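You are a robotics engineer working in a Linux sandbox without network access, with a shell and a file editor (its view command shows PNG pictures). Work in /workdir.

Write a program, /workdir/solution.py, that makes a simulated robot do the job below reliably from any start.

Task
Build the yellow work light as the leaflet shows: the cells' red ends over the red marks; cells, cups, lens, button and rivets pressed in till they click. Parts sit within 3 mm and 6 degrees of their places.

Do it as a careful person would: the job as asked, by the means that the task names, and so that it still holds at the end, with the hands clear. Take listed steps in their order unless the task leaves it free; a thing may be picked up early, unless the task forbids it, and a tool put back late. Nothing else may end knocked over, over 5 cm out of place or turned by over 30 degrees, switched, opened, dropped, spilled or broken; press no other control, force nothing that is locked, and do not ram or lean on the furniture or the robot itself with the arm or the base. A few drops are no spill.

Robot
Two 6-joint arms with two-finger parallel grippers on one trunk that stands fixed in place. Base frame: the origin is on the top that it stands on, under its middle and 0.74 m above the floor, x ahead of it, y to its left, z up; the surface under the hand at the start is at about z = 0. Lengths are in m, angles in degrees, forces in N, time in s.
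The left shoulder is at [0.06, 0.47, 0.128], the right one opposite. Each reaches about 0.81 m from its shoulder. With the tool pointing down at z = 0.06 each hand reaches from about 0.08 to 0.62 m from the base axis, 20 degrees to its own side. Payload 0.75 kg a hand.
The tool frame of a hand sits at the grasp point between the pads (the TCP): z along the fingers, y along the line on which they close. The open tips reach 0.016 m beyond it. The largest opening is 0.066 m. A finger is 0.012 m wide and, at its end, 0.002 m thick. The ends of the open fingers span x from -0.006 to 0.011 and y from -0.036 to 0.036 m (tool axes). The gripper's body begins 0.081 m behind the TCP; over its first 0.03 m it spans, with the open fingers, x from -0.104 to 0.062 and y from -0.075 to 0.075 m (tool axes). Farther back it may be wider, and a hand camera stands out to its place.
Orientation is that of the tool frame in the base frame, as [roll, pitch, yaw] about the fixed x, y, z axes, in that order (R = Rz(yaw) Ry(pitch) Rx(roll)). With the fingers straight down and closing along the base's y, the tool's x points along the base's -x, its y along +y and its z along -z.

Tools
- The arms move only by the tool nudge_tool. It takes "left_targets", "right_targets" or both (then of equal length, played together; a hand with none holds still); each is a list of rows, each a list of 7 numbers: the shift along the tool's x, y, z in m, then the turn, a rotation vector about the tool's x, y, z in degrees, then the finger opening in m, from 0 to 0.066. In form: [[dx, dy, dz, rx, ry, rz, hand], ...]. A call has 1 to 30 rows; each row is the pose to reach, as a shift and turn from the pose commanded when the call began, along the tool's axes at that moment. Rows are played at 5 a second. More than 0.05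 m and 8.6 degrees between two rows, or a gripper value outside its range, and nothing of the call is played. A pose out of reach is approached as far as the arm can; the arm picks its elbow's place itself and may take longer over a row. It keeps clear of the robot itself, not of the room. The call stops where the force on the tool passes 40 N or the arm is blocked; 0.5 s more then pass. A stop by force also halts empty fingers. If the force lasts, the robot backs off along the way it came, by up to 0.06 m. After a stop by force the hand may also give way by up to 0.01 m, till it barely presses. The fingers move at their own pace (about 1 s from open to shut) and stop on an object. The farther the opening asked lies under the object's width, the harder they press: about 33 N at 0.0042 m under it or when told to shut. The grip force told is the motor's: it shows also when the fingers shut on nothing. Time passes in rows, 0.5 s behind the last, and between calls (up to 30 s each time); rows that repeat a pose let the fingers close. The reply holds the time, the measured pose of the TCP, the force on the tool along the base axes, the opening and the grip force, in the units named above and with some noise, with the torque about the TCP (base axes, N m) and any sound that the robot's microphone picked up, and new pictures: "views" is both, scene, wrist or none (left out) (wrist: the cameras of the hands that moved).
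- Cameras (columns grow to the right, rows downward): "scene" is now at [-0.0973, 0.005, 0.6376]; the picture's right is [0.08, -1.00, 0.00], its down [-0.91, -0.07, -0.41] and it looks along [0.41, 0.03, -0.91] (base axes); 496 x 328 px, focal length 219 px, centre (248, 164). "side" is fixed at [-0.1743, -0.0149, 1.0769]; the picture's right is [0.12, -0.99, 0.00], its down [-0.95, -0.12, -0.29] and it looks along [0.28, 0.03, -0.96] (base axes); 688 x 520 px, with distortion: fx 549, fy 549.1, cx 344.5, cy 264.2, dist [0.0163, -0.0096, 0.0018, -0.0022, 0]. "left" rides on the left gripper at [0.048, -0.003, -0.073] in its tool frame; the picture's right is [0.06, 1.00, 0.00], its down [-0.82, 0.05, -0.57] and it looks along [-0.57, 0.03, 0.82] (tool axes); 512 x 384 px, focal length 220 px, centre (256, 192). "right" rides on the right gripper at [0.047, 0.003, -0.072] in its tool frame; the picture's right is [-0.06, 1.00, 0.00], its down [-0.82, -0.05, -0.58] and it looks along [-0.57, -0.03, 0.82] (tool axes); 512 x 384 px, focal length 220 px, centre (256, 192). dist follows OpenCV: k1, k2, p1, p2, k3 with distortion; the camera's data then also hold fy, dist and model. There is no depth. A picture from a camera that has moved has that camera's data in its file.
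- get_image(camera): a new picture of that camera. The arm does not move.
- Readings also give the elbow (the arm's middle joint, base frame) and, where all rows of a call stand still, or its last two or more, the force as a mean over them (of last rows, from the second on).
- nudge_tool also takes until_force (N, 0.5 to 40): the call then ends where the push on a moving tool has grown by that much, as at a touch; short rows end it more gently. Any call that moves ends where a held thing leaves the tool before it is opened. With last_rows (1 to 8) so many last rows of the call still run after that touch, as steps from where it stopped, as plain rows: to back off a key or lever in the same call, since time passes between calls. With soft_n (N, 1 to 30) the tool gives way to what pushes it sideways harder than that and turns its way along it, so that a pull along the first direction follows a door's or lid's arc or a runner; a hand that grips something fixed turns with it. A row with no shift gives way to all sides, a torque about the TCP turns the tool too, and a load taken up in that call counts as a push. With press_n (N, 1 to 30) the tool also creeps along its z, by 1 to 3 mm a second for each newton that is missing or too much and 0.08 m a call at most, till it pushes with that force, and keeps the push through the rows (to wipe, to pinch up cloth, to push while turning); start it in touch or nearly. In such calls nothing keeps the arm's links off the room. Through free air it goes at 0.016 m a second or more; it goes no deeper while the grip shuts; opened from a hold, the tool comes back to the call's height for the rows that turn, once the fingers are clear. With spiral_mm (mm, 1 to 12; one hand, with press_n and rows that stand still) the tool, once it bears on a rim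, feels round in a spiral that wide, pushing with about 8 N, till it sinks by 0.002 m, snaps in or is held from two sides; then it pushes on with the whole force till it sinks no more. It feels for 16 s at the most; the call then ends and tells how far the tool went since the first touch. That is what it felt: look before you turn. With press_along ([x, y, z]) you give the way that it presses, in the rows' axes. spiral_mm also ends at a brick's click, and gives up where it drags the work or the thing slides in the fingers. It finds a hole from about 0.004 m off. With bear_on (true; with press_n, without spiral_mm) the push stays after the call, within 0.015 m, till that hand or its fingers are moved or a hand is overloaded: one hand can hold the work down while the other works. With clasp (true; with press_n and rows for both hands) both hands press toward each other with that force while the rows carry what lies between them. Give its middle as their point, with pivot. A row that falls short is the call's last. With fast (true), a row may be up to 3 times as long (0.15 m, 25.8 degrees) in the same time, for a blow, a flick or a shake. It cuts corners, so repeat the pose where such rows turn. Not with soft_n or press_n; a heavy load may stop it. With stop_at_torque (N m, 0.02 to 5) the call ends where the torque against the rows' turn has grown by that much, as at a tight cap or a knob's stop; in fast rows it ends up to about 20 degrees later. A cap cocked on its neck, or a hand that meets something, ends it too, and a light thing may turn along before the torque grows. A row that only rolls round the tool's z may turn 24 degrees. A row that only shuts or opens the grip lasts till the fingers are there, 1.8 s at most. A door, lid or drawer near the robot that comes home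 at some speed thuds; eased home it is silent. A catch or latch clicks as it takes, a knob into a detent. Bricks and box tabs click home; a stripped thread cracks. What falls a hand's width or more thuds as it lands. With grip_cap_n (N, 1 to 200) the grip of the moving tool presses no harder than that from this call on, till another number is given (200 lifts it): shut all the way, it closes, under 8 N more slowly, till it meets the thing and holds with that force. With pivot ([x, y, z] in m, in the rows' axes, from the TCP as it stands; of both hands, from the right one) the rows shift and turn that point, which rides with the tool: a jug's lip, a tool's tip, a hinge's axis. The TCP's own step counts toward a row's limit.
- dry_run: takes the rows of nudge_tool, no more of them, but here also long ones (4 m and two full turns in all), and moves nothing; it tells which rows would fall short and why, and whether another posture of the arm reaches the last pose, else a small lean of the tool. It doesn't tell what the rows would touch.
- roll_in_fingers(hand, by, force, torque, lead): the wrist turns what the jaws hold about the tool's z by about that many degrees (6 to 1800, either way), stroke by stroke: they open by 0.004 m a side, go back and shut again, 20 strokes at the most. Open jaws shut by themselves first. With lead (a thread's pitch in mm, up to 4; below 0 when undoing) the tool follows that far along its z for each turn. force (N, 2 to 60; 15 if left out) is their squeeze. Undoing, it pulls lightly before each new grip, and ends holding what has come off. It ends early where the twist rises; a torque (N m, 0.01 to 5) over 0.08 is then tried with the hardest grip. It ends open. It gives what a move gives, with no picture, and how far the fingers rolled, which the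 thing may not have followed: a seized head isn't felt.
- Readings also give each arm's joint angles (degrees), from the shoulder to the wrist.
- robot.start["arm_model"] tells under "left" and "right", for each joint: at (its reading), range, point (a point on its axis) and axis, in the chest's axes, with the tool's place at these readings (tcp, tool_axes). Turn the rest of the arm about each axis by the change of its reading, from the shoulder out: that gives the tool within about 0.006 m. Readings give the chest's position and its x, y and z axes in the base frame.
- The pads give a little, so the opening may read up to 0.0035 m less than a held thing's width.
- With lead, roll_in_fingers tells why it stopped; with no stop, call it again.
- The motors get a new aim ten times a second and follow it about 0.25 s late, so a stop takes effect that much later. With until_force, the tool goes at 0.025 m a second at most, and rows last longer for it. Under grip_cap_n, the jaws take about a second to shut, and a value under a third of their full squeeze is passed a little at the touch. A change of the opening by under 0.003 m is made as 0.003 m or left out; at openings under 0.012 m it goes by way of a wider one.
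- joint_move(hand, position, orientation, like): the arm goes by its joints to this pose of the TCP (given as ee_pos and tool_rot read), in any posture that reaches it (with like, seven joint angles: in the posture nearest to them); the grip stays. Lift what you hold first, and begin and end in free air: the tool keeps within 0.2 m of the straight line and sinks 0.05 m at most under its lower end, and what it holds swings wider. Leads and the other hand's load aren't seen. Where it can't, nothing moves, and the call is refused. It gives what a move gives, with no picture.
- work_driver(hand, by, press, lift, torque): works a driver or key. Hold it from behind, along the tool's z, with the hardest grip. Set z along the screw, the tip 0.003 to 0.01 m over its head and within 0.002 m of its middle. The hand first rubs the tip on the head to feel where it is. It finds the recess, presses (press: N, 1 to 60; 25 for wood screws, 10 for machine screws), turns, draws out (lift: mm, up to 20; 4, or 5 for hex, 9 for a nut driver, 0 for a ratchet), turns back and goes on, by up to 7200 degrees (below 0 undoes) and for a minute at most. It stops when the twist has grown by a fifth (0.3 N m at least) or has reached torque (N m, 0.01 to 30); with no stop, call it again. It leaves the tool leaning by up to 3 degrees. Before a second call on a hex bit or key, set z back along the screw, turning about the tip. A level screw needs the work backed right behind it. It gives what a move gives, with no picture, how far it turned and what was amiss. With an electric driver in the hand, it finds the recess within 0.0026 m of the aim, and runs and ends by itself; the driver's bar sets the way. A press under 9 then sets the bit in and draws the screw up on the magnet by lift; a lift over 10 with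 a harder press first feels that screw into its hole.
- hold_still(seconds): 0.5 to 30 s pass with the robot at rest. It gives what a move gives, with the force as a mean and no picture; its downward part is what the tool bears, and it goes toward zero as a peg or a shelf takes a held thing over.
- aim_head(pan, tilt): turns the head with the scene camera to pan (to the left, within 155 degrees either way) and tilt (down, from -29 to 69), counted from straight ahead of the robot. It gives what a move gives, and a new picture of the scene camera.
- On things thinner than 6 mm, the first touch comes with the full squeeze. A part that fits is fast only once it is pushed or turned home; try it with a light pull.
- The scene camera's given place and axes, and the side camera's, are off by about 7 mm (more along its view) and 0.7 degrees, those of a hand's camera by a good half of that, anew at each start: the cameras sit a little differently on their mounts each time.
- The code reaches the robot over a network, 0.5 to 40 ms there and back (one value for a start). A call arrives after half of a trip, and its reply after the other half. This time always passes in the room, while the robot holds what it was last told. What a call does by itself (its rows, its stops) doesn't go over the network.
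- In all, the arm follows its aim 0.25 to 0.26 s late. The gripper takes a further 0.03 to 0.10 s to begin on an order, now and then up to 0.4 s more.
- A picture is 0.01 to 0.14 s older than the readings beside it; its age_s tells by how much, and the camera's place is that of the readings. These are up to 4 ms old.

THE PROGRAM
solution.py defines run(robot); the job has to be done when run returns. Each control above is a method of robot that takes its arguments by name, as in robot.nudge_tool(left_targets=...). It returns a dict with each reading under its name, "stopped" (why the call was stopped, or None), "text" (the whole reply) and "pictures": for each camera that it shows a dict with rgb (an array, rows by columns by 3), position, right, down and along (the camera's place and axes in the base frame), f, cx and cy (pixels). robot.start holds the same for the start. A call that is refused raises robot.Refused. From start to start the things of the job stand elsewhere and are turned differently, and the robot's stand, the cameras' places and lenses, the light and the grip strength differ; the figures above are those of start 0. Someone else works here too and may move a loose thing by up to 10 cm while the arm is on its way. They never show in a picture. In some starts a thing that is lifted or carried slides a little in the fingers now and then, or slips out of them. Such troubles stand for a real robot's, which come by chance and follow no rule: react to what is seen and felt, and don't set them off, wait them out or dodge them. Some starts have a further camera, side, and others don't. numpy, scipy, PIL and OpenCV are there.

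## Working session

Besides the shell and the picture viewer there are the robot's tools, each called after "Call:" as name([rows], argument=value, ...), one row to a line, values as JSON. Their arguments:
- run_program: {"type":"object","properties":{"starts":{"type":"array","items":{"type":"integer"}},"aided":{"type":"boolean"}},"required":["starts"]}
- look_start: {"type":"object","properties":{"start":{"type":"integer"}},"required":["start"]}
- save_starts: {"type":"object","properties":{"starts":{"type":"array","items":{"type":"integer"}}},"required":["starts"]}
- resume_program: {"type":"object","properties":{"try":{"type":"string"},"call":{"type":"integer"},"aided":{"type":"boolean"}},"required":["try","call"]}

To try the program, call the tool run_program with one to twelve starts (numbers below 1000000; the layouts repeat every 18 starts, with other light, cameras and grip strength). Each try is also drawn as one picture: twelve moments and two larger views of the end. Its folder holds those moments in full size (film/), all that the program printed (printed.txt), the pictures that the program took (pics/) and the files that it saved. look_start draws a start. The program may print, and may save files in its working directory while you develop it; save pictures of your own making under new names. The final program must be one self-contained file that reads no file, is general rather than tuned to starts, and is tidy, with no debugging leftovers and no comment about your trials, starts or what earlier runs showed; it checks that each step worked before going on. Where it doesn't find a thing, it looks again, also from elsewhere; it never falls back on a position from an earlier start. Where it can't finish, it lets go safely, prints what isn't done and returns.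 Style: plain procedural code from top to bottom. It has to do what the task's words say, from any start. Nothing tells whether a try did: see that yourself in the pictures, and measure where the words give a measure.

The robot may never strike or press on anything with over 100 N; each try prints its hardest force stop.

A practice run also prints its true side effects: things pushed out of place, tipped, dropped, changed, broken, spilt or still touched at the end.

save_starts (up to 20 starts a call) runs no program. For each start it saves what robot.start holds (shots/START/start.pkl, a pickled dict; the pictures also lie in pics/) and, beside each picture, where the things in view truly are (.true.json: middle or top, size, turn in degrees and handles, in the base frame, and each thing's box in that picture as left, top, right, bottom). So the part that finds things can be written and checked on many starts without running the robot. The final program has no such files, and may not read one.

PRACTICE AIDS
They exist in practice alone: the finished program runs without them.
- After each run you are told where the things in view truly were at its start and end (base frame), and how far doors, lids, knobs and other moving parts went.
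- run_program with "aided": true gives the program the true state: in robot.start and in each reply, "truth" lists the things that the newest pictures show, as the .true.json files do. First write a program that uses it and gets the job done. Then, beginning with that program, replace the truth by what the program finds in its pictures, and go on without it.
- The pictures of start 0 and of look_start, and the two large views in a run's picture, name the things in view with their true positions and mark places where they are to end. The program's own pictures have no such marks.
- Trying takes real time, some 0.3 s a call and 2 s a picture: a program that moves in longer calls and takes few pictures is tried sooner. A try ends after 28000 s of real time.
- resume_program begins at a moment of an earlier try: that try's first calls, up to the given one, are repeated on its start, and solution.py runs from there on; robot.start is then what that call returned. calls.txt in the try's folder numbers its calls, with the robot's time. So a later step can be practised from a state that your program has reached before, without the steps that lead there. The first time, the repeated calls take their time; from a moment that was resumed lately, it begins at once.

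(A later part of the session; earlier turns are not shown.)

```bash
cd /workdir; cat src/50_survey.py src/70_plan.py
```

```text
# ---------------------------------------------------------------------------------------------
# Searching the whole table
# ---------------------------------------------------------------------------------------------

GLANCES = ((0, 66), (20, 60), (-20, 60), (45, 62), (-45, 62), (0, 52))
CELL, MAP_HEIGHT = 2.0, 8.0
MAP = np.stack(np.meshgrid(np.arange(-90, 690, CELL), np.arange(-640, 660, CELL), [MAP_HEIGHT], indexing="ij"), -1)[:, :, 0]

# What to look for, from large to small: length, width, the height at which it shows, and the
# least match that counts.
FOOTPRINTS = {
    "back": (210, 60, 10, 0.4), "front": (214, 70, 17, 0.35), "stand": (180, 80, 6, 0.4), "strip": (144, 48, 8, 0.4),
    "lens": (142, 37, 8, 0.3), "cell": (65, 18, 9, 0.3), "button": (17, 17, 9, 0.2), "switch": (36, 36, 6, 0.15),
    "cup": (31, 31, 11, 0.2), "rivet": (13, 13, 6, 0.12),
}


def hide(view, points):
    """Leaves out of a picture what lies within the outline of these points."""
    local = apply(inv(view["pose"]), points)
    if local[:, 2].min() > 20:
        cv2.fillConvexPoly(view["open"], cv2.convexHull(np.int32(np.clip(project(view, local), -5000, 5000))), 0)


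def table_maps(view):
    """The table as seen from straight above: where it is in sight, and how much each spot looks like each thing."""
    local = apply(inv(view["pose"]), MAP)
    pixels = project(view, local)
    sight = np.float32((local[..., 2] > 50) & (local[..., 2] < 5.5 * view["f"]) & (sample(view["open"], pixels) > 0.99))
    features = sample(view["features"], pixels)
    covered = sight * ramp(features[..., 1], 0.05, 0.12)
    for spread in (0.09, 0.05):
        mat = sight * np.exp(-((features / np.float32([4 * spread, spread, spread])) ** 2).sum(axis=2))
        features -= cv2.blur(features * mat[..., None], (51, 51)) / (cv2.blur(mat, (51, 51))[..., None] + 0.01)
    bright, warm, green = features.transpose(2, 0, 1)
    coloured = np.maximum(ramp(warm, 0.35, 0.6), ramp(abs(green), 0.08, 0.18))
    other = np.maximum(np.maximum(ramp(warm, 0.025, 0.09), ramp(abs(bright - 0.05), 0.15, 0.4)), coloured)
    plain = other * (1 - coloured)
    square = np.ones((11, 11))
    speck = ramp(cv2.morphologyEx(bright, cv2.MORPH_TOPHAT, square), 0.03, 0.3)
    seen = np.zeros_like(sight)
    bare = cv2.findNonZero(cv2.morphologyEx(np.uint8(sight * (other < 0.5)), cv2.MORPH_OPEN, square))
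    if bare is not None:
        cv2.fillConvexPoly(seen, cv2.convexHull(bare), 1)
    seen = cv2.erode(seen, np.ones((5, 5))) * sight
    maps = {
        "leaflet": covered, "mat": sight - covered,
        "back": ramp(warm, 0.4, 0.7),
        "front": ramp(-bright, 0.35, 0.6),
        "stand": plain * ramp(-bright, -0.2, -0.05) * ramp(bright, -0.7, -0.5),
        "strip": plain * ramp(bright + warm, -0.1, 0.7),
        "lens": plain * ramp(bright, -0.1, 0.02),
        "cell": np.maximum(ramp(green, 0.08, 0.2) * ramp(bright, -0.7, -0.5), ramp(warm, 0.4, 0.7) * ramp(-green, 0.05, 0.15)),
        "button": ramp(warm, 0.35, 1.0),
        "switch": np.maximum(ramp(green, 0.05, 0.15), ramp(-bright, 0.3, 0.6)),
        "cup": plain * ramp(cv2.morphologyEx(bright, cv2.MORPH_GRADIENT, square), 0.1, 0.5),
        "rivet": (1 - coloured) * ramp(warm, 0.0, 0.08) * speck * ramp(bright, -0.05, 0.15),
    }
    return seen, {kind: np.float32(image) for kind, image in maps.items()}


def patch(along, across, length, width):
    """Which spots lie on a footprint: a round one if it is as long as wide."""
    if length == width:
        return np.float32(np.hypot(along, across) <= length / 2)
    return np.float32((abs(along) <= length / 2) & (abs(across) <= width / 2))


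def best_match(images, kernels):
    """The best place on the map for one kernel to each image; the kernels are keyed by their heading."""
    best = (-np.inf, None, None)
    for yaw, pair in kernels.items():
        scores = sum(cv2.filter2D(image, -1, kernel, borderType=cv2.BORDER_CONSTANT) for image, kernel in zip(images, pair))
        if scores.max() > best[0]:
            best = (scores.max(), MAP.reshape(-1, 3)[scores.argmax()], yaw)
    return best


def kernel_axes(size, yaw):
    x, y = np.meshgrid(*[np.arange(-(size // 4), size // 4 + 1) * CELL] * 2, indexing="ij")
    return x * np.cos(yaw * RAD) + y * np.sin(yaw * RAD), y * np.cos(yaw * RAD) - x * np.sin(yaw * RAD)


def on_level(view, point, height):
    """The point of that height which the camera sees in line with this one."""
    eye = view["pose"][:3, 3]
    return eye + (point - eye) * (height - eye[2]) / (point[2] - eye[2])


def find_leaflet(view):
    """The middle of the leaflet's foot, with x pointing away from the robot."""
    _, maps = table_maps(view)
    kernels = {}
    for yaw in np.arange(-15, 15.1, 1.5):
        along, across = kernel_axes(500, yaw)
        foot, behind = patch(along - 6, across, 12, 420), patch(along - 70, across, 116, 400)
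        before, beside = patch(along + 6, across, 12, 420), patch(along - 6, abs(across) - 226, 12, 26)
        kernels[yaw] = (foot / foot.sum(), 0.7 * before / before.sum() + 0.3 * beside / beside.sum() - behind / behind.sum())
    score, point, yaw = best_match((maps["leaflet"], maps["mat"]), kernels)
    return flat(*on_level(view, point, 0)[:2], yaw) if score > 1.35 else None


def find_things(seen, maps, view, wanted, refuted=(), stands=()):
    """The kinds and rough places of up to so many things of each kind, except where they proved not to be."""
    free, stand, found = seen.copy(), np.zeros_like(seen), []
    for known in stands:
        stand = patch(*apply(inv(known["pose"]), MAP).transpose(2, 0, 1)[:2], 192, 92)
    for kind, point in refuted:
        maps[kind] *= np.linalg.norm(MAP[..., :2] - point, axis=2) > 22
    for kind, (length, width, height, least) in FOOTPRINTS.items():
        kernels = {}
        for yaw in range(0, 180, 6) if length > width else (0,):
            along, across = kernel_axes(length + 40, yaw)
            inside = patch(along, across, length, width)
            ring = patch(along, across, length + 20, width + 20) - patch(along, across, length + 4, width + 4)
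            kernels[yaw] = (inside / inside.sum(), -0.7 * ring / ring.sum())
        for _ in range(wanted.get(kind, 0)):
            usable = free if kind in ("cell", "button", "switch", "rivet") else free * (1 - stand)
            score, point, yaw = best_match((maps[kind] * usable, np.maximum(maps[kind] * usable, 0.4 * (1 - seen))), kernels)
            if score < least:
                break
            found.append({"kind": kind, "pose": flat(*on_level(view, point, height)[:2], yaw) @ lying(kind), "sure": False})
            along, across, _ = apply(inv(flat(*point[:2], yaw)), MAP).transpose(2, 0, 1)
            cover = patch(along, across, length + 12, width + 12)
            if kind in ("back", "front"):
                beyond = patch(along, across, length + 70, width + 12) * cv2.dilate(np.float32(maps[kind] > 0.5), np.ones((5, 5)))
                cover = np.maximum(cover, beyond)
            stand, free = (cover, free) if kind == "stand" else (stand, free * (1 - cover))
    return found


def cube(middle, *half):
    return middle + np.array([(i, j, k) for i in SIDES for j in SIDES for k in SIDES]) * half


def hide_room(job, view):
    """Leaves out of a picture the leaflet, the wall and the robot."""
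    hide(view, apply(job["leaflet"], [(x, 214 * side, z) for x, z in ((-3, 0), (150, 270), (195, 0)) for side in SIDES]))
    for y in range(-750, 750, 150):
        hide(view, apply(job["leaflet"], cube((290, y + 75, 0), 105, 76, 0)))
    hide(view, np.vstack([cube((0, 0, 5), 55, 55, 5), cube((-150, 0, 400), 25, 25, 1)]))
    for hand, arm in job["arms"].items():
        shoulder, wrist, a = SHOULDERS[hand], apply(tool(arm), (0, 0, -WRIST_TO_TCP)), np.arange(0, 360, 30) * RAD
        foot = [np.c_[shoulder[0] + 108 * np.cos(a), shoulder[1] + 108 * np.sin(a), z + 0 * a] for z in (0, 20)]
        hide(view, np.vstack(foot + [cube(shoulder, 35), cube(shoulder - (120, 0, 90), 45)]))
        hide(view, np.vstack([cube(shoulder, 30), cube(arm["elbow"], 30)]))
        hide(view, np.vstack([cube(wrist, 40), cube(arm["elbow"], 40)]))
        hide(view, apply(tool(arm), cube((-20, 0, -90), 85, 80, 110)))


def take_stock(job, view):
    """Takes from a picture anew all the things that have not been made sure of."""
    hide_room(job, view)
    for thing in job["things"]:
        if thing["sure"] and thing["kind"] != "stand":
            hide(view, apply(thing["pose"], corners(shape_of(thing), 8)))
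    seen, maps = table_maps(view)
    seen *= MAP[..., 1] > right_edge(job)
    job["things"] = [thing for thing in job["things"] if thing["sure"]
                     or not seen.flat[np.linalg.norm(MAP - thing["pose"][:3, 3], axis=2).argmin()]]
    wanted = {kind: count - len(things_of(job, kind)) for kind, count in job["left"].items()}
    job["things"] += find_things(seen, maps, view, wanted, job["refuted"], things_of(job, "stand"))


def things_of(job, kind):
    return [thing for thing in job["things"] if thing["kind"] == kind]


def scene_view(job, pan, tilt):
    picture = call(job, "aim_head", pan=pan, tilt=tilt)["pictures"]["scene"]
    return make_view(picture, shift(*job["bias"]) @ given_pose(picture))


def glimpse(job, kind, otherwise):
    """The rough pose at which the head's camera sees a thing of this kind, if it sees one."""
    clear_hands(job)
    view = scene_view(job, *GLANCES[0])
    hide_room(job, view)
    found = find_things(*table_maps(view), view, {kind: 1})
    return found[0]["pose"] if found else otherwise


def survey(job, kind):
    """Looks the table over with the head's camera, turning it till a thing of this kind is known."""
    clear_hands(job)
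    for pan, tilt in GLANCES:
        take_stock(job, scene_view(job, pan, tilt))
        if things_of(job, kind):
            return


# ---------------------------------------------------------------------------------------------
# Choosing grips and places
# ---------------------------------------------------------------------------------------------

# A part that cannot be taken to its seat at a lower cost is first laid down elsewhere. While no
# grip at all is found, the job's "daring" raises this limit and lets the fingers come nearer to things.
DEAREST = 18


def grasps(kind, clumsy):
    """The tool's poses in a part's axes that grip it, each with its cost and the part's width there.

    The clumsy ones serve only for laying it aside.
    """
    grip, leans = GRIPS[kind], (0, 10, -10, 20, -20, 30, -30) + (39, -39, 45) * (kind == "rivet")
    ways = [(0, grip["width"], np.eye(4), 0)]
    if kind == "rivet" or kind == "cell" and clumsy:
        ways += [(4.8 if kind == "rivet" else DEAREST, grip["width"], np.eye(4), 12 * side) for side in SIDES]
    if kind == "rivet" and clumsy:
        ways += [(DEAREST, 23, shift(7) @ turn(z=90), 0)]
    for (cost, width, way, roll), lean, along, spin in product(ways, leans, grip["alongs"], range(0, 360, grip["spin"])):
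        sine, depth = np.sin(lean * RAD), grip["contact"] - grip["low"] - abs(roll) * (width + 10) / 160
        tip = shift(along + depth * sine, 0, grip["contact"]) @ turn(x=roll) @ shift(z=5 * abs(sine) - depth)
        yield (cost + abs(lean) / 8 + abs(along - grip["alongs"][0]) / 15, width,
               inv(lying(kind)) @ way @ turn(z=spin) @ tip @ turn(y=180 - lean) @ inv(TIP))


def pose_cost(arm, pose, opening, around, headroom, overlap=1):
    """How ill a pose suits an arm: infinite if it is out of reach, or the fingers overlap something by more than allowed."""
    if not suits(arm, pose, 4) or not suits(arm, raised(pose, headroom), 1):
        return np.inf
    q, points = joints_for(arm, pose), apply(pose, hand_points(opening))
    body = min(clearance(around, points[:len(BODY)], 7), points[:len(BODY), 2].min() - 3)
    gap = clearance(around, points[len(BODY):], body) if body > -1 else -np.inf
    repeats = sum(np.linalg.norm((pose - tried)[:3] * (50, 50, 50, 1)) < 25 for tried in arm["tried"])
    awkward = max(0, 48 - q[2]) / 8 + max(0, 30 - q[4]) / 8 + abs(q[5]) / 200
    return (7 - gap) ** 2 / 5 + 10 * (gap < -1) + awkward + 1.5 * repeats if gap > -overlap else np.inf


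def can_press(arm, pose, opening):
    """Whether the aims for a hard press at a pose stay as far from the mast as the robot demands."""
    q = joints_for(arm, pose)
    aim = forward(arm["hand"], q + lead(q, DOWNWARD) + 33 * yielding(arm, q))
    return clearance(ROBOT[:1], apply(aim, hand_points(opening)), 6) >= 6


def admitted(job, arm, pose, opening):
    """Whether the robot, which keeps clear of itself, lets a hand come to a pose beside its own arm's base."""
    inward = (SHOULDERS[arm["hand"]] - pose[:3, 3]) * (1, 1, 0)
    rows = rows_for(dict(arm, grip=opening), [joints_for(arm, shift(*3 * unit(inward)) @ pose)])
    return np.linalg.norm(inward) > 220 or "no clear posture" not in job["robot"].dry_run(**rows)["text"]


def plan(job, thing, pose, targets, limit=np.inf):
    """The best arm, grasp, opening and target for bringing a part from a pose to one of the targets, or None."""
    around, pressed, best = obstacles(job, thing), thing["kind"] in ("cell", "cup", "lens", "button"), None
    ways, overlap, limit = list(grasps(thing["kind"], limit == np.inf)), 5 + job["daring"], limit + job["daring"]
    for arm in (arm for arm in job["arms"].values() if arm["known"]):
        for cost, width, grasp in ways:
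            if cost >= limit:
                continue
            extra, opening = min((pose_cost(arm, pose @ grasp, width + room, around, 70, overlap) + (11 - room) / 4,
                                  min(width + room, 66)) for room in (11, 6, 4))
            for target in targets if cost + extra < limit and admitted(job, arm, pose @ grasp, opening) else ():
                camera = apply(target @ grasp, (60, 0, 0)) - job["back"]["pose"][:3, 3]
                total = cost + extra + min(np.linalg.norm(camera[:2]), 160) / 80 + 5 * ((target @ grasp)[2, 0] < -0.6)
                total += pose_cost(arm, target @ grasp, width + 6, around, 45) if total < limit else 0
                if total < limit and (not pressed or can_press(arm, target @ grasp, width)):
                    limit = total
                    best = {"cost": total, "arm": arm, "grasp": grasp, "width": width, "opening": opening, "target": target}
    return best


def seats(job, kind, seat):
    """The equal poses at which the fingers can leave a part in its seat."""
    above = job["back"]["pose"] @ raised(seat, FITS[kind]["release"])
    return [above @ turn(z=spin) for spin in range(0, 360, FITS[kind]["spin"])]


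def spines(places, length):
    """Points along the middle of a footprint, for rows of x, y and heading."""
    along = np.linspace(-length / 2, length / 2, int(length / 25) + 2)
    x, y, yaw = places.T[..., None]
    return np.dstack([x + along * np.cos(yaw * RAD), y + along * np.sin(yaw * RAD), 4 + 0 * x * along])


def from_shoulder(hand, points):
    return np.linalg.norm(points[..., :2] - SHOULDERS[hand][:2], axis=-1)


def grid(xs, ys, yaws):
    return np.stack(np.meshgrid(xs, ys, yaws), axis=-1).reshape(-1, 3).astype(float)


def choose_site(job):
    """Where to build the light so that the fewest parts have to be handled twice, and what lies in the way there."""
    back = job["back"]
    places = np.vstack([np.r_[back["pose"][:2, 3], heading(back["pose"][:, 0])],
                        grid(range(154, 400, 12), range(-156, 157, 12), range(0, 180, 15))])
    middle, ends = spines(places, 170), spines(places, 192)[:, (0, -1)]
    far = {hand: from_shoulder(hand, ends).max(axis=1) for hand in SHOULDERS}
    cost = 1.2 * (np.arange(len(places)) > 0) + np.maximum(np.minimum(*far.values()) - 480, 0) / 100
    cost += 100 * (np.maximum(*far.values()) > 690) + 100 * (np.minimum(*far.values()) > 560)
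    cost[1:] += 100 * (from_shoulder(nearer_arm(job, back)["hand"], places[1:]) > 545)
    fixed = obstacles(job, *job["things"])
    for obstacle, room in zip(fixed, (110, 80, 80, 75, 60, 60)):
        cost += np.maximum(room - ground_gaps(obstacle, middle).min(axis=1), 0) / 5
    gaps = []
    for thing in (thing for thing in job["things"] if thing is not back):
        gap = ground_gaps((shape_of(thing), inv(thing["pose"]), 0), middle).min(axis=1) - 30
        gap[0] = 99
        gaps.append((thing, gap))
        cost += (100 if thing["kind"] == "stand" else 1.1) * (gap < 14) + 0.3 * ramp(-gap, -30, -14)
        if thing["kind"] != "stand":
            cost += np.min([np.maximum(ramp(far[hand], 552, 580), ramp(from_shoulder(hand, thing["pose"][:3, 3]), 560, 600))
                            for hand in SHOULDERS], axis=0)
    best = cost.argmin()
    return flat(*places[best]), sorted(((gap[best], thing) for thing, gap in gaps if gap[best] < 40), key=lambda pair: pair[0])


def free_spots(job, thing, site):
    """Poses on the bare table, clear of the site, that suit a part which is to go there."""
    kind = thing["kind"]
    length, width = FOOTPRINTS[kind][:2]
    places = grid(range(110, 440, 20), range(-400, 401, 20), (0,) if kind in ROUND else range(0, 360, 30))
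    middle = spines(places, length - width)
    around = obstacles(job, thing) + [(SHAPES["back"], inv(site), 10)]
    gap = np.min([ground_gaps(obstacle, middle).min(axis=1) - obstacle[2] for obstacle in around], axis=0) - width / 2
    near = min(SHOULDERS, key=lambda hand: from_shoulder(hand, site[:3, 3]))
    serving = [hand for hand in SHOULDERS if hand == near or from_shoulder(hand, spines(np.array(
        [np.r_[site[:2, 3], heading(site[:, 0])]]), 192)).max() < 560]
    reach = np.min([from_shoulder(hand, places) for hand in serving], axis=0)
    fetch = from_shoulder(nearer_arm(job, thing)["hand"], places)
    cost = (np.maximum(50 - gap, 0) / 10 + np.maximum(abs(reach - 400) - 90, 0) / 15 + np.maximum(fetch - 520, 0) / 15
            + np.linalg.norm(places[:, :2] - footing(thing)[:2, 3], axis=1) / 150)
    while True:
        best = np.where(gap > 12, cost, np.inf).argmin()
        if gap[best] <= 12:
            return
        here = np.linalg.norm(places[:, :2] - places[best, :2], axis=1)
        yield [flat(*place) @ lying(kind) for place in places[(here < 1) & (gap > max(12, min(gap[best], 50) - 10))]]
        gap[here < 45] = 0


def plan_aside(job, thing, site, then=None):
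    """A plan for laying a part on a free spot, from which it can go to one of the poses `then`, or None."""
    for spots in islice(free_spots(job, thing, site), 10):
        if then:
            onward = [(choice["cost"], spot) for spot in spots if (choice := plan(job, thing, spot, then, DEAREST - 2))]
            spots = [spot for cost, spot in onward if cost < min(cost for cost, _ in onward) + 1.5]
        elif thing["kind"] not in ROUND:
            spots = sorted(spots, key=lambda spot: np.linalg.norm(step_between(thing["pose"], spot)[3:]))[:5]
        spots = [spot @ turn(z=spin) for spot in spots for spin in (range(0, 360, 45) if thing["kind"] in ROUND else (0,))]
        if spots and (choice := plan(job, thing, thing["pose"], spots)):
            return choice
    return None
```

Call:
run_program(starts=[7200,7201,7202,7203,7204,7205,7206,7207,7208,7209,7210,7211], aided=false)

```text
start 7200: the program ran to its end; ended at 1240 s after 757 calls; force stops 0; side effects: none; picture: runs/034_start7200/film.png
truly, at the start (base frame, m): work light back middle [0.325, -0.036, 0.022], turned -90.0 degrees; switch board middle [0.17, 0.152, 0.012], turned -168.0 degrees; lamp strip middle [0.297, -0.383, 0.006], turned 84.0 degrees; work light front middle [0.378, -0.296, 0.017], turned -93.0 degrees; lithium cell middle [0.161, 0.041, 0.009], turned -40.0 degrees; lithium cell middle [0.086, 0.139, 0.009], turned 151.0 degrees; beam cup middle [0.428, -0.112, 0.008], turned -114.0 degrees; beam cup middle [0.475, -0.358, 0.008], turned -175.0 degrees; beam cup middle [0.193, -0.353, 0.008], turned 179.0 degrees; beam cup middle [0.051, -0.259, 0.008], turned -10.0 degrees; bar lens middle [0.432, 0.115, 0.006], turned 61.0 degrees; rubber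 button middle [0.384, 0.225, 0.009], turned 130.0 degrees; push rivet middle [0.086, 0.344, 0.006], turned 54.0 degrees; push rivet middle [0.336, 0.332, 0.006], turned -4.0 degrees; push rivet middle [0.316, 0.141, 0.006], turned -115.0 degrees; push rivet middle [0.328, 0.151, 0.006], turned 24.0 degrees
truly, at the end (base frame, m): work light back middle [0.249, -0.039, 0.022], turned 12.0 degrees; switch board middle [0.322, -0.023, 0.034], turned -168.0 degrees; lamp strip middle [0.233, -0.042, 0.025], turned 12.0 degrees; work light front middle [0.249, -0.039, 0.031], turned 12.0 degrees; lithium cell middle [0.263, -0.036, 0.013], turned 13.0 degrees; lithium cell middle [0.191, -0.051, 0.014], turned 12.0 degrees; beam cup middle [0.282, -0.031, 0.036], turned -161.0 degrees; beam cup middle [0.249, -0.039, 0.036], turned -163.0 degrees; beam cup middle [0.183, -0.053, 0.036], turned -33.0 degrees; beam cup middle [0.216, -0.046, 0.036], turned 63.0 degrees; bar lens middle [0.233, -0.042, 0.051], turned -168.0 degrees; rubber button middle [0.322, -0.023, 0.049], turned -174.0 degrees; push rivet middle [0.159, -0.078, 0.046], turned -153.0 degrees; push rivet middle [0.151, -0.041, 0.046], turned -117.0 degrees; push rivet middle [0.339, 0.001, 0.046], turned -77.0 degrees; push rivet middle [0.347, -0.036, 0.046], turned 76.0 degrees
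The work light is built.

start 7201: the program ran to its end; ended at 1086 s after 665 calls; force stops 0; side effects: none; picture: runs/034_start7201/film.png
truly, at the start (base frame, m): work light back middle [0.362, -0.215, 0.022], turned -103.0 degrees; switch board middle [0.493, -0.003, 0.012], turned -18.0 degrees; lamp strip middle [0.363, -0.432, 0.006], turned 1.0 degrees; work light front middle [0.48, -0.214, 0.017], turned -91.0 degrees; lithium cell middle [0.312, 0.254, 0.009], turned 157.0 degrees; lithium cell middle [0.552, 0.255, 0.009], turned 30.0 degrees; beam cup middle [0.187, -0.103, 0.008], turned -22.0 degrees; beam cup middle [0.384, -0.052, 0.008], turned -5.0 degrees; beam cup middle [0.219, -0.388, 0.008], turned 120.0 degrees; beam cup middle [0.118, -0.204, 0.008], turned -44.0 degrees; bar lens middle [0.493, 0.143, 0.006], turned -94.0 degrees; rubber button middle [0.468, -0.062, 0.009], turned 13.0 degrees; push rivet middle [0.246, 0.22, 0.006], turned -169.0 degrees; push rivet middle [0.257, 0.148, 0.012], turned 16.0 degrees; push rivet middle [0.368, 0.059, 0.006], turned -150.0 degrees; push rivet middle [0.423, 0.247, 0.006], turned -113.0 degrees
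truly, at the end (base frame, m): work light back middle [0.171, 0.06, 0.022], turned -90.0 degrees; lamp strip middle [0.171, 0.077, 0.025], turned -90.0 degrees; work light front middle [0.171, 0.059, 0.031], turned -90.0 degrees; lithium cell middle [0.171, 0.119, 0.013], turned -90.0 degrees; lithium cell middle [0.171, 0.046, 0.013], turned -90.0 degrees; beam cup middle [0.171, 0.06, 0.036], turned -23.0 degrees; beam cup middle [0.171, 0.026, 0.036], turned -41.0 degrees; beam cup middle [0.171, 0.128, 0.036], turned 178.0 degrees; beam cup middle [0.171, 0.094, 0.036], turned -45.0 degrees; bar lens middle [0.171, 0.076, 0.051], turned -90.0 degrees; rubber button middle [0.171, -0.014, 0.049], turned 12.0 degrees; push rivet middle [0.152, 0.156, 0.046], turned 80.0 degrees; push rivet middle [0.19, 0.156, 0.046], turned 18.0 degrees; push rivet middle [0.19, -0.036, 0.046], turned 17.0 degrees; push rivet middle [0.152, -0.036, 0.046], turned 50.0 degrees; key torch middle [0.284, -0.79, 0.011], turned 71.0 degrees
Trying again: the cup has moved
The work light is built.

start 7202: the program ran to its end; ended at 1128 s after 654 calls; force stops 0; side effects: none; picture: runs/034_start7202/film.png
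truly, at the start (base frame, m): work light back middle [0.316, 0.074, 0.022], turned 87.0 degrees; switch board middle [0.395, 0.318, 0.012], turned -108.0 degrees; lamp strip middle [0.189, -0.087, 0.006], turned -92.0 degrees; work light front middle [0.507, -0.199, 0.017], turned 32.0 degrees; lithium cell middle [0.176, 0.31, 0.009], turned -67.0 degrees; lithium cell middle [0.327, 0.242, 0.009], turned -50.0 degrees; beam cup middle [0.166, 0.043, 0.008], turned -5.0 degrees; beam cup middle [0.243, 0.16, 0.008], turned 149.0 degrees; beam cup middle [0.409, -0.005, 0.008], turned 141.0 degrees; beam cup middle [0.304, -0.132, 0.008], turned 138.0 degrees; bar lens middle [0.472, 0.166, 0.006], turned -82.0 degrees; rubber button middle [0.383, 0.15, 0.009], turned 132.0 degrees; push rivet middle [0.456, 0.31, 0.006], turned 67.0 degrees; push rivet middle [0.387, 0.429, 0.006], turned 43.0 degrees; push rivet middle [0.398, 0.372, 0.006], turned 24.0 degrees; parts stand middle [0.298, 0.41, 0.011], turned -90.0 degrees
truly, at the end (base frame, m): work light back middle [0.244, 0.039, 0.022], turned -14.0 degrees; switch board middle [0.316, 0.021, 0.034], turned -14.0 degrees; lamp strip middle [0.228, 0.043, 0.025], turned -14.0 degrees; work light front middle [0.244, 0.039, 0.031], turned -14.0 degrees; lithium cell middle [0.187, 0.053, 0.013], turned -14.0 degrees; lithium cell middle [0.258, 0.036, 0.013], turned -14.0 degrees; beam cup middle [0.179, 0.056, 0.036], turned -124.0 degrees; beam cup middle [0.212, 0.048, 0.036], turned 31.0 degrees; beam cup middle [0.277, 0.031, 0.036], turned 172.0 degrees; beam cup middle [0.245, 0.039, 0.036], turned 93.0 degrees; bar lens middle [0.227, 0.043, 0.051], turned 165.0 degrees; rubber button middle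 [0.316, 0.021, 0.049], turned 162.0 degrees; push rivet middle [0.332, -0.003, 0.046], turned 63.0 degrees; push rivet middle [0.342, 0.034, 0.046], turned 38.0 degrees; push rivet middle [0.146, 0.044, 0.046], turned 120.0 degrees; push rivet middle [0.155, 0.081, 0.046], turned 139.0 degrees
The work light is built.

start 7203: the program ran to its end; ended at 1176 s after 653 calls; force stops 0; side effects: none; picture: runs/034_start7203/film.png
truly, at the start (base frame, m): work light back middle [0.244, 0.138, 0.022], turned 4.0 degrees; switch board middle [0.471, 0.184, 0.012], turned 139.0 degrees; lamp strip middle [0.132, -0.164, 0.006], turned 141.0 degrees; work light front middle [0.372, -0.311, 0.017], turned -95.0 degrees; lithium cell middle [0.36, 0.509, 0.009], turned 9.0 degrees; lithium cell middle [0.292, 0.389, 0.012], turned 163.0 degrees; beam cup middle [0.394, 0.007, 0.008], turned 61.0 degrees; beam cup middle [0.398, 0.099, 0.008], turned 42.0 degrees; beam cup middle [0.282, -0.092, 0.008], turned -140.0 degrees; beam cup middle [0.317, -0.018, 0.008], turned -71.0 degrees; bar lens middle [0.472, -0.084, 0.006], turned -104.0 degrees; rubber button middle [0.255, 0.023, 0.009], turned 75.0 degrees; push rivet middle [0.295, 0.046, 0.006], turned -160.0 degrees; push rivet middle [0.476, 0.233, 0.006], turned 58.0 degrees; push rivet middle [0.486, 0.092, 0.006], turned -10.0 degrees; push rivet middle [0.336, 0.231, 0.006], turned 41.0 degrees
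truly, at the end (base frame, m): work light back middle [0.241, -0.034, 0.022], turned 16.0 degrees; switch board middle [0.312, -0.014, 0.034], turned -164.0 degrees; lamp strip middle [0.225, -0.038, 0.025], turned 16.0 degrees; work light front middle [0.241, -0.034, 0.031], turned 16.0 degrees; lithium cell middle [0.254, -0.03, 0.013], turned 16.0 degrees; lithium cell middle [0.184, -0.05, 0.013], turned 16.0 degrees; beam cup middle [0.274, -0.024, 0.036], turned 31.0 degrees; beam cup middle [0.241, -0.034, 0.036], turned 73.0 degrees; beam cup middle [0.208, -0.043, 0.036], turned -20.0 degrees; beam cup middle [0.176, -0.053, 0.036], turned 158.0 degrees; bar lens middle [0.225, -0.039, 0.051], turned 16.0 degrees; rubber button middle [0.312, -0.014, 0.049], turned -15.0 degrees; push rivet middle [0.338, -0.026, 0.046], turned 84.0 degrees; push rivet middle [0.143, -0.042, 0.046], turned 124.0 degrees; push rivet middle [0.328, 0.011, 0.046], turned -78.0 degrees; push rivet middle [0.154, -0.079, 0.046], turned -172.0 degrees
The work light is built.

start 7204: the program ran to its end; ended at 1137 s after 764 calls; force stops 0; side effects: none; picture: runs/034_start7204/film.png
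truly, at the start (base frame, m): work light back middle [0.272, 0.086, 0.022], turned -89.0 degrees; switch board middle [0.201, 0.191, 0.012], turned 70.0 degrees; lamp strip middle [0.155, -0.246, 0.006], turned -163.0 degrees; work light front middle [0.39, -0.155, 0.017], turned 104.0 degrees; lithium cell middle [0.403, 0.228, 0.009], turned -175.0 degrees; lithium cell middle [0.396, 0.48, 0.009], turned -28.0 degrees; beam cup middle [0.355, 0.146, 0.008], turned -16.0 degrees; beam cup middle [0.301, -0.098, 0.008], turned -68.0 degrees; beam cup middle [0.116, 0.077, 0.008], turned 122.0 degrees; beam cup middle [0.305, -0.348, 0.008], turned -168.0 degrees; bar lens middle [0.409, 0.075, 0.006], turned -89.0 degrees; rubber button middle [0.216, 0.434, 0.009], turned -98.0 degrees; push rivet middle [0.198, 0.238, 0.006], turned 60.0 degrees; push rivet middle [0.428, 0.429, 0.006], turned -29.0 degrees; push rivet middle [0.2, 0.077, 0.006], turned -121.0 degrees; push rivet middle [0.102, 0.274, 0.006], turned -154.0 degrees
truly, at the end (base frame, m): work light back middle [0.248, -0.025, 0.022], turned -165.0 degrees; switch board middle [0.176, -0.044, 0.034], turned 15.0 degrees; lamp strip middle [0.264, -0.02, 0.025], turned -165.0 degrees; work light front middle [0.248, -0.025, 0.031], turned -165.0 degrees; lithium cell middle [0.235, -0.029, 0.013], turned -165.0 degrees; lithium cell middle [0.305, -0.01, 0.013], turned -165.0 degrees; beam cup middle [0.248, -0.025, 0.036], turned 28.0 degrees; beam cup middle [0.215, -0.034, 0.036], turned 66.0 degrees; beam cup middle [0.28, -0.016, 0.036], turned 63.0 degrees; beam cup middle [0.313, -0.007, 0.036], turned 176.0 degrees; bar lens middle [0.264, -0.021, 0.051], turned 15.0 degrees; rubber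 button middle [0.176, -0.044, 0.049], turned 115.0 degrees; push rivet middle [0.346, -0.019, 0.046], turned -30.0 degrees; push rivet middle [0.15, -0.031, 0.046], turned 88.0 degrees; push rivet middle [0.16, -0.068, 0.046], turned 61.0 degrees; push rivet middle [0.336, 0.018, 0.046], turned 60.0 degrees
The work light is built.

start 7205: the program ran to its end; ended at 1167 s after 706 calls; force stops 0; side effects: none; picture: runs/034_start7205/film.png
truly, at the start (base frame, m): work light back middle [0.293, 0.061, 0.022], turned -94.0 degrees; switch board middle [0.197, 0.463, 0.012], turned -99.0 degrees; lamp strip middle [0.147, 0.064, 0.006], turned -96.0 degrees; work light front middle [0.389, -0.186, 0.017], turned -103.0 degrees; lithium cell middle [0.208, 0.153, 0.009], turned -89.0 degrees; lithium cell middle [0.377, 0.212, 0.009], turned -35.0 degrees; beam cup middle [0.182, -0.161, 0.008], turned -24.0 degrees; beam cup middle [0.518, -0.264, 0.008], turned -129.0 degrees; beam cup middle [0.208, -0.295, 0.008], turned 109.0 degrees; beam cup middle [0.283, -0.097, 0.008], turned -121.0 degrees; bar lens middle [0.4, 0.021, 0.006], turned 54.0 degrees; rubber button middle [0.474, 0.35, 0.009], turned 174.0 degrees; push rivet middle [0.085, 0.093, 0.006], turned 127.0 degrees; push rivet middle [0.423, 0.142, 0.006], turned -15.0 degrees; push rivet middle [0.441, 0.21, 0.006], turned -60.0 degrees; push rivet middle [0.121, 0.277, 0.006], turned -104.0 degrees
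truly, at the end (base frame, m): work light back middle [0.235, -0.028, 0.022], turned -150.0 degrees; switch board middle [0.171, -0.065, 0.034], turned 30.0 degrees; lamp strip middle [0.25, -0.02, 0.025], turned -151.0 degrees; work light front middle [0.235, -0.028, 0.031], turned -150.0 degrees; lithium cell middle [0.286, 0.001, 0.013], turned -150.0 degrees; lithium cell middle [0.223, -0.035, 0.013], turned -150.0 degrees; beam cup middle [0.265, -0.011, 0.036], turned -55.0 degrees; beam cup middle [0.206, -0.045, 0.036], turned 156.0 degrees; beam cup middle [0.295, 0.005, 0.036], turned 93.0 degrees; beam cup middle [0.235, -0.028, 0.036], turned -135.0 degrees; bar lens middle [0.25, -0.02, 0.051], turned -151.0 degrees; rubber button middle [0.171, -0.065, 0.049], turned 39.0 degrees; push rivet middle [0.328, 0.003, 0.046], turned -47.0 degrees; push rivet middle [0.161, -0.092, 0.046], turned 75.0 degrees; push rivet middle [0.142, -0.059, 0.046], turned 59.0 degrees; push rivet middle [0.309, 0.036, 0.046], turned 64.0 degrees
Trying again: stopped in row 3 (right hand): the held thing left the tool; the commanded pose is now the measured one
The work light is built.

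start 7206: the program ran to its end; ended at 1129 s after 628 calls; force stops 0; side effects: none; picture: runs/034_start7206/film.png
truly, at the start (base frame, m): work light back middle [0.309, 0.009, 0.022], turned -50.0 degrees; switch board middle [0.474, 0.373, 0.012], turned 173.0 degrees; lamp strip middle [0.288, -0.254, 0.006], turned 149.0 degrees; work light front middle [0.485, -0.17, 0.017], turned 94.0 degrees; lithium cell middle [0.248, 0.436, 0.009], turned 168.0 degrees; lithium cell middle [0.136, 0.139, 0.009], turned 26.0 degrees; beam cup middle [0.392, -0.163, 0.008], turned -89.0 degrees; beam cup middle [0.134, -0.027, 0.008], turned 122.0 degrees; beam cup middle [0.401, -0.242, 0.008], turned -171.0 degrees; beam cup middle [0.448, -0.348, 0.008], turned 142.0 degrees; bar lens middle [0.473, 0.036, 0.006], turned 69.0 degrees; rubber button middle [0.289, 0.516, 0.009], turned 12.0 degrees; push rivet middle [0.448, 0.261, 0.006], turned 45.0 degrees; push rivet middle [0.49, 0.26, 0.006], turned 21.0 degrees; push rivet middle [0.459, 0.188, 0.006], turned 98.0 degrees; push rivet middle [0.329, 0.32, 0.012], turned 121.0 degrees
truly, at the end (base frame, m): work light back middle [0.237, 0.037, 0.022], turned 166.0 degrees; switch board middle [0.165, 0.055, 0.034], turned -14.0 degrees; lamp strip middle [0.254, 0.033, 0.025], turned 166.0 degrees; work light front middle [0.237, 0.037, 0.031], turned 166.0 degrees; lithium cell middle [0.294, 0.023, 0.015], turned 166.0 degrees; lithium cell middle [0.223, 0.04, 0.013], turned 166.0 degrees; beam cup middle [0.204, 0.045, 0.036], turned 31.0 degrees; beam cup middle [0.237, 0.037, 0.036], turned 168.0 degrees; beam cup middle [0.27, 0.029, 0.036], turned 159.0 degrees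; beam cup middle [0.303, 0.02, 0.036], turned 131.0 degrees; bar lens middle [0.253, 0.033, 0.051], turned -14.0 degrees; rubber button middle [0.165, 0.055, 0.049], turned 163.0 degrees; push rivet middle [0.325, -0.005, 0.046], turned 37.0 degrees; push rivet middle [0.148, 0.079, 0.046], turned 105.0 degrees; push rivet middle [0.139, 0.042, 0.046], turned 137.0 degrees; push rivet middle [0.335, 0.032, 0.046], turned 29.0 degrees
Trying again: the strip has moved
The work light is built.

start 7207: the program ran to its end; ended at 1156 s after 799 calls; force stops 0; side effects: none; picture: runs/034_start7207/film.png
truly, at the start (base frame, m): work light back middle [0.271, 0.1, 0.022], turned -79.0 degrees; switch board middle [0.214, 0.513, 0.012], turned -101.0 degrees; lamp strip middle [0.193, -0.239, 0.006], turned 79.0 degrees; work light front middle [0.337, -0.293, 0.017], turned -95.0 degrees; lithium cell middle [0.363, 0.368, 0.009], turned -86.0 degrees; lithium cell middle [0.123, 0.084, 0.009], turned 57.0 degrees; beam cup middle [0.143, -0.076, 0.008], turned 143.0 degrees; beam cup middle [0.18, 0.048, 0.008], turned 86.0 degrees; beam cup middle [0.193, 0.098, 0.008], turned 91.0 degrees; beam cup middle [0.241, -0.046, 0.008], turned -95.0 degrees; bar lens middle [0.434, 0.161, 0.006], turned 76.0 degrees; rubber button middle [0.052, 0.285, 0.009], turned -69.0 degrees; push rivet middle [0.317, 0.242, 0.006], turned 23.0 degrees; push rivet middle [0.218, 0.397, 0.012], turned -3.0 degrees; push rivet middle [0.123, 0.023, 0.006], turned 157.0 degrees; push rivet middle [0.413, 0.265, 0.006], turned 64.0 degrees
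truly, at the end (base frame, m): work light back middle [0.274, 0.098, 0.022], turned -79.0 degrees; switch board middle [0.289, 0.025, 0.034], turned -79.0 degrees; lamp strip middle [0.271, 0.114, 0.025], turned -79.0 degrees; work light front middle [0.274, 0.098, 0.031], turned -79.0 degrees; lithium cell middle [0.263, 0.156, 0.013], turned -79.0 degrees; lithium cell middle [0.277, 0.085, 0.013], turned -79.0 degrees; beam cup middle [0.268, 0.131, 0.036], turned -56.0 degrees; beam cup middle [0.275, 0.098, 0.036], turned 97.0 degrees; beam cup middle [0.261, 0.164, 0.036], turned -108.0 degrees; beam cup middle [0.281, 0.064, 0.036], turned -99.0 degrees; bar lens middle [0.271, 0.114, 0.051], turned -79.0 degrees; rubber button middle [0.289, 0.025, 0.049], turned -59.0 degrees; push rivet middle [0.237, 0.189, 0.046], turned 52.0 degrees; push rivet middle [0.311, 0.008, 0.046], turned 72.0 degrees; push rivet middle [0.274, 0.0, 0.046], turned -169.0 degrees; key torch middle [0.335, -0.64, 0.011], turned 71.0 degrees
Trying again: the cell is not in the fingers
Trying again: stopped in row 1 (left hand): the held thing left the tool; the commanded pose is now the measured one
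The work light is built.

start 7208: the program ran to its end; ended at 1174 s after 769 calls; force stops 0; side effects: none; picture: runs/034_start7208/film.png
truly, at the start (base frame, m): work light back middle [0.336, -0.081, 0.022], turned -104.0 degrees; switch board middle [0.436, -0.147, 0.012], turned -9.0 degrees; lamp strip middle [0.318, -0.482, 0.006], turned -7.0 degrees; work light front middle [0.494, -0.32, 0.017], turned -85.0 degrees; lithium cell middle [0.425, 0.046, 0.009], turned 74.0 degrees; lithium cell middle [0.41, 0.189, 0.009], turned -106.0 degrees; beam cup middle [0.485, 0.003, 0.008], turned -22.0 degrees; beam cup middle [0.119, -0.19, 0.008], turned -67.0 degrees; beam cup middle [0.291, -0.312, 0.008], turned 47.0 degrees; beam cup middle [0.215, -0.203, 0.008], turned -113.0 degrees; bar lens middle [0.506, -0.123, 0.006], turned 95.0 degrees; rubber button middle [0.221, 0.365, 0.009], turned 136.0 degrees; push rivet middle [0.178, 0.252, 0.006], turned 168.0 degrees; push rivet middle [0.246, -0.123, 0.006], turned 135.0 degrees; push rivet middle [0.212, -0.011, 0.006], turned 151.0 degrees; push rivet middle [0.136, 0.229, 0.006], turned 52.0 degrees
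truly, at the end (base frame, m): work light back middle [0.25, -0.041, 0.022], turned 14.0 degrees; switch board middle [0.322, -0.023, 0.034], turned 14.0 degrees; lamp strip middle [0.234, -0.044, 0.025], turned 14.0 degrees; work light front middle [0.251, -0.041, 0.031], turned 14.0 degrees; lithium cell middle [0.264, -0.037, 0.013], turned 14.0 degrees; lithium cell middle [0.193, -0.055, 0.013], turned 14.0 degrees; beam cup middle [0.283, -0.032, 0.036], turned -41.0 degrees; beam cup middle [0.217, -0.049, 0.036], turned 37.0 degrees; beam cup middle [0.184, -0.057, 0.036], turned -172.0 degrees; beam cup middle [0.25, -0.04, 0.036], turned -132.0 degrees; bar lens middle [0.234, -0.045, 0.051], turned -166.0 degrees; rubber button middle [0.322, -0.023, 0.049], turned 180.0 degrees; push rivet middle [0.152, -0.046, 0.046], turned 23.0 degrees; push rivet middle [0.338, 0.001, 0.046], turned 154.0 degrees; push rivet middle [0.162, -0.083, 0.046], turned -136.0 degrees; push rivet middle [0.348, -0.036, 0.046], turned 66.0 degrees
Trying again: the rivet is not in the fingers
The work light is built.

start 7209: the program ran to its end; ended at 1224 s after 699 calls; force stops 0; side effects: none; picture: runs/034_start7209/film.png
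truly, at the start (base frame, m): work light back middle [0.186, -0.089, 0.022], turned -84.0 degrees; switch board middle [0.022, 0.125, 0.012], turned 158.0 degrees; lamp strip middle [0.121, -0.301, 0.006], turned -152.0 degrees; work light front middle [0.316, -0.476, 0.017], turned 143.0 degrees; lithium cell middle [0.352, 0.326, 0.009], turned 54.0 degrees; lithium cell middle [0.06, 0.221, 0.009], turned 139.0 degrees; beam cup middle [0.335, -0.043, 0.008], turned -149.0 degrees; beam cup middle [0.295, -0.16, 0.008], turned -145.0 degrees; beam cup middle [0.064, -0.188, 0.008], turned 73.0 degrees; beam cup middle [0.491, -0.34, 0.008], turned -77.0 degrees; bar lens middle [0.39, 0.084, 0.006], turned -81.0 degrees; rubber button middle [0.283, -0.085, 0.009], turned 138.0 degrees; push rivet middle [0.252, 0.017, 0.006], turned 47.0 degrees; push rivet middle [0.352, -0.128, 0.006], turned 130.0 degrees; push rivet middle [0.101, -0.034, 0.006], turned 10.0 degrees; push rivet middle [0.281, 0.058, 0.006], turned 21.0 degrees
truly, at the end (base frame, m): work light back middle [0.188, -0.093, 0.022], turned -84.0 degrees; switch board middle [0.196, -0.166, 0.034], turned -84.0 degrees; lamp strip middle [0.186, -0.076, 0.025], turned -84.0 degrees; work light front middle [0.188, -0.093, 0.031], turned -84.0 degrees; lithium cell middle [0.189, -0.107, 0.013], turned -84.0 degrees; lithium cell middle [0.182, -0.034, 0.013], turned -84.0 degrees; beam cup middle [0.191, -0.127, 0.036], turned 83.0 degrees; beam cup middle [0.184, -0.059, 0.036], turned -96.0 degrees; beam cup middle [0.18, -0.025, 0.036], turned 80.0 degrees; beam cup middle [0.187, -0.093, 0.036], turned 6.0 degrees; bar lens middle [0.186, -0.076, 0.051], turned -84.0 degrees; rubber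 button middle [0.196, -0.166, 0.049], turned -6.0 degrees; push rivet middle [0.179, -0.19, 0.046], turned 163.0 degrees; push rivet middle [0.159, 0.001, 0.046], turned 40.0 degrees; push rivet middle [0.217, -0.186, 0.046], turned 127.0 degrees; push rivet middle [0.196, 0.005, 0.046], turned 20.0 degrees
Trying again: the arm does not come onto its pose
Trying again: the rivet has moved
The work light is built.

start 7210: the program ran to its end; ended at 3299 s after 1872 calls; force stops 0; side effects: none; picture: runs/034_start7210/film.png
truly, at the start (base frame, m): work light back middle [0.335, -0.045, 0.022], turned -93.0 degrees; switch board middle [0.464, 0.26, 0.012], turned -71.0 degrees; lamp strip middle [0.268, -0.268, 0.006], turned -167.0 degrees; work light front middle [0.442, -0.385, 0.017], turned 80.0 degrees; lithium cell middle [0.154, 0.342, 0.009], turned 174.0 degrees; lithium cell middle [0.199, -0.001, 0.009], turned -108.0 degrees; beam cup middle [0.265, -0.13, 0.008], turned -53.0 degrees; beam cup middle [0.402, -0.175, 0.008], turned 106.0 degrees; beam cup middle [0.562, -0.34, 0.008], turned -62.0 degrees; beam cup middle [0.312, -0.394, 0.008], turned -140.0 degrees; bar lens middle [0.407, 0.089, 0.006], turned 85.0 degrees; rubber button middle [0.373, 0.191, 0.009], turned -77.0 degrees; push rivet middle [0.157, 0.062, 0.006], turned -137.0 degrees; push rivet middle [0.178, 0.16, 0.006], turned 166.0 degrees; push rivet middle [0.302, -0.189, 0.006], turned -135.0 degrees; push rivet middle [0.188, -0.173, 0.006], turned 143.0 degrees
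truly, at the end (base frame, m): work light back middle [0.244, -0.017, 0.022], turned 21.0 degrees; switch board middle [0.464, 0.26, 0.012], turned -71.0 degrees; lamp strip middle [0.268, -0.268, 0.006], turned -167.0 degrees; work light front middle [0.442, -0.385, 0.017], turned 80.0 degrees; lithium cell middle [0.154, 0.342, 0.009], turned 174.0 degrees; lithium cell middle [0.11, 0.047, 0.009], turned -88.0 degrees; beam cup middle [0.265, -0.13, 0.008], turned -53.0 degrees; beam cup middle [0.402, -0.175, 0.008], turned 106.0 degrees; beam cup middle [0.562, -0.34, 0.008], turned -62.0 degrees; beam cup middle [0.312, -0.394, 0.008], turned -140.0 degrees; bar lens middle [0.407, 0.089, 0.006], turned 85.0 degrees; rubber button middle [0.373, 0.191, 0.009], turned -77.0 degrees; push rivet middle [0.157, 0.062, 0.006], turned -137.0 degrees; push rivet middle [0.178, 0.16, 0.006], turned 166.0 degrees; push rivet middle [0.302, -0.189, 0.006], turned -135.0 degrees; push rivet middle [0.188, -0.173, 0.006], turned 143.0 degrees
Trying again: the back is not in the fingers
Trying again: the cell does not go in
Trying again: the cell does not go in
Trying again: the cell does not go in
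Trying again: the cell does not go in
Trying again: the cell does not go in
Trying again: the cell does not go in
Trying again: the cell does not go in
Trying again: the cell does not go in
Trying again: the cell does not go in
Trying again: the cell does not go in
Trying again: the cell does not go in
Trying again: the cell does not go in
Trying again: stopped in row 3 (left hand): the held thing left the tool; the commanded pose is now the measured one
Trying again: the cell does not go in
Trying again: the cell does not go in
Trying again: the cell does not go in
Trying again: the cell does not go in
Trying again: the fingers did not get round the cell
Trying again: the cell does not go in
Not done: cell, cell, switch, strip, cup, cup, cup, cup, front, lens, button, rivet, rivet, rivet, rivet

start 7211: the program ran to its end; ended at 1280 s after 739 calls; force stops 0; side effects: none; picture: runs/034_start7211/film.png
truly, at the start (base frame, m): work light back middle [0.338, -0.051, 0.022], turned -85.0 degrees; switch board middle [0.461, 0.311, 0.012], turned 123.0 degrees; lamp strip middle [0.186, -0.275, 0.006], turned 172.0 degrees; work light front middle [0.289, -0.452, 0.017], turned -143.0 degrees; lithium cell middle [0.401, 0.082, 0.009], turned 92.0 degrees; lithium cell middle [0.094, 0.266, 0.009], turned 34.0 degrees; beam cup middle [0.232, -0.004, 0.008], turned 4.0 degrees; beam cup middle [0.177, -0.031, 0.008], turned -150.0 degrees; beam cup middle [0.53, -0.405, 0.008], turned 71.0 degrees; beam cup middle [0.248, -0.151, 0.008], turned -26.0 degrees; bar lens middle [0.472, 0.067, 0.006], turned -87.0 degrees; rubber button middle [0.272, -0.036, 0.009], turned -96.0 degrees; push rivet middle [0.467, -0.093, 0.006],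 turned 72.0 degrees; push rivet middle [0.126, 0.033, 0.006], turned -105.0 degrees; push rivet middle [0.21, 0.102, 0.006], turned 142.0 degrees; push rivet middle [0.477, 0.2, 0.006], turned 55.0 degrees
truly, at the end (base frame, m): work light back middle [0.23, 0.036, 0.022], turned -15.0 degrees; switch board middle [0.302, 0.017, 0.034], turned 165.0 degrees; lamp strip middle [0.214, 0.041, 0.025], turned -15.0 degrees; work light front middle [0.23, 0.036, 0.031], turned -15.0 degrees; lithium cell middle [0.244, 0.032, 0.013], turned -15.0 degrees; lithium cell middle [0.174, 0.052, 0.013], turned -15.0 degrees; beam cup middle [0.165, 0.054, 0.036], turned 93.0 degrees; beam cup middle [0.231, 0.036, 0.036], turned -120.0 degrees; beam cup middle [0.264, 0.027, 0.036], turned 71.0 degrees; beam cup middle [0.198, 0.045, 0.036], turned 64.0 degrees; bar lens middle [0.214, 0.041, 0.051], turned 164.0 degrees; rubber button middle [0.302, 0.017, 0.049], turned -22.0 degrees; push rivet middle [0.328, 0.029, 0.046], turned -45.0 degrees; push rivet middle [0.133, 0.043, 0.046], turned 164.0 degrees; push rivet middle [0.143, 0.08, 0.046], turned 33.0 degrees; push rivet middle [0.318, -0.008, 0.046], turned 46.0 degrees
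The work light is built.
```

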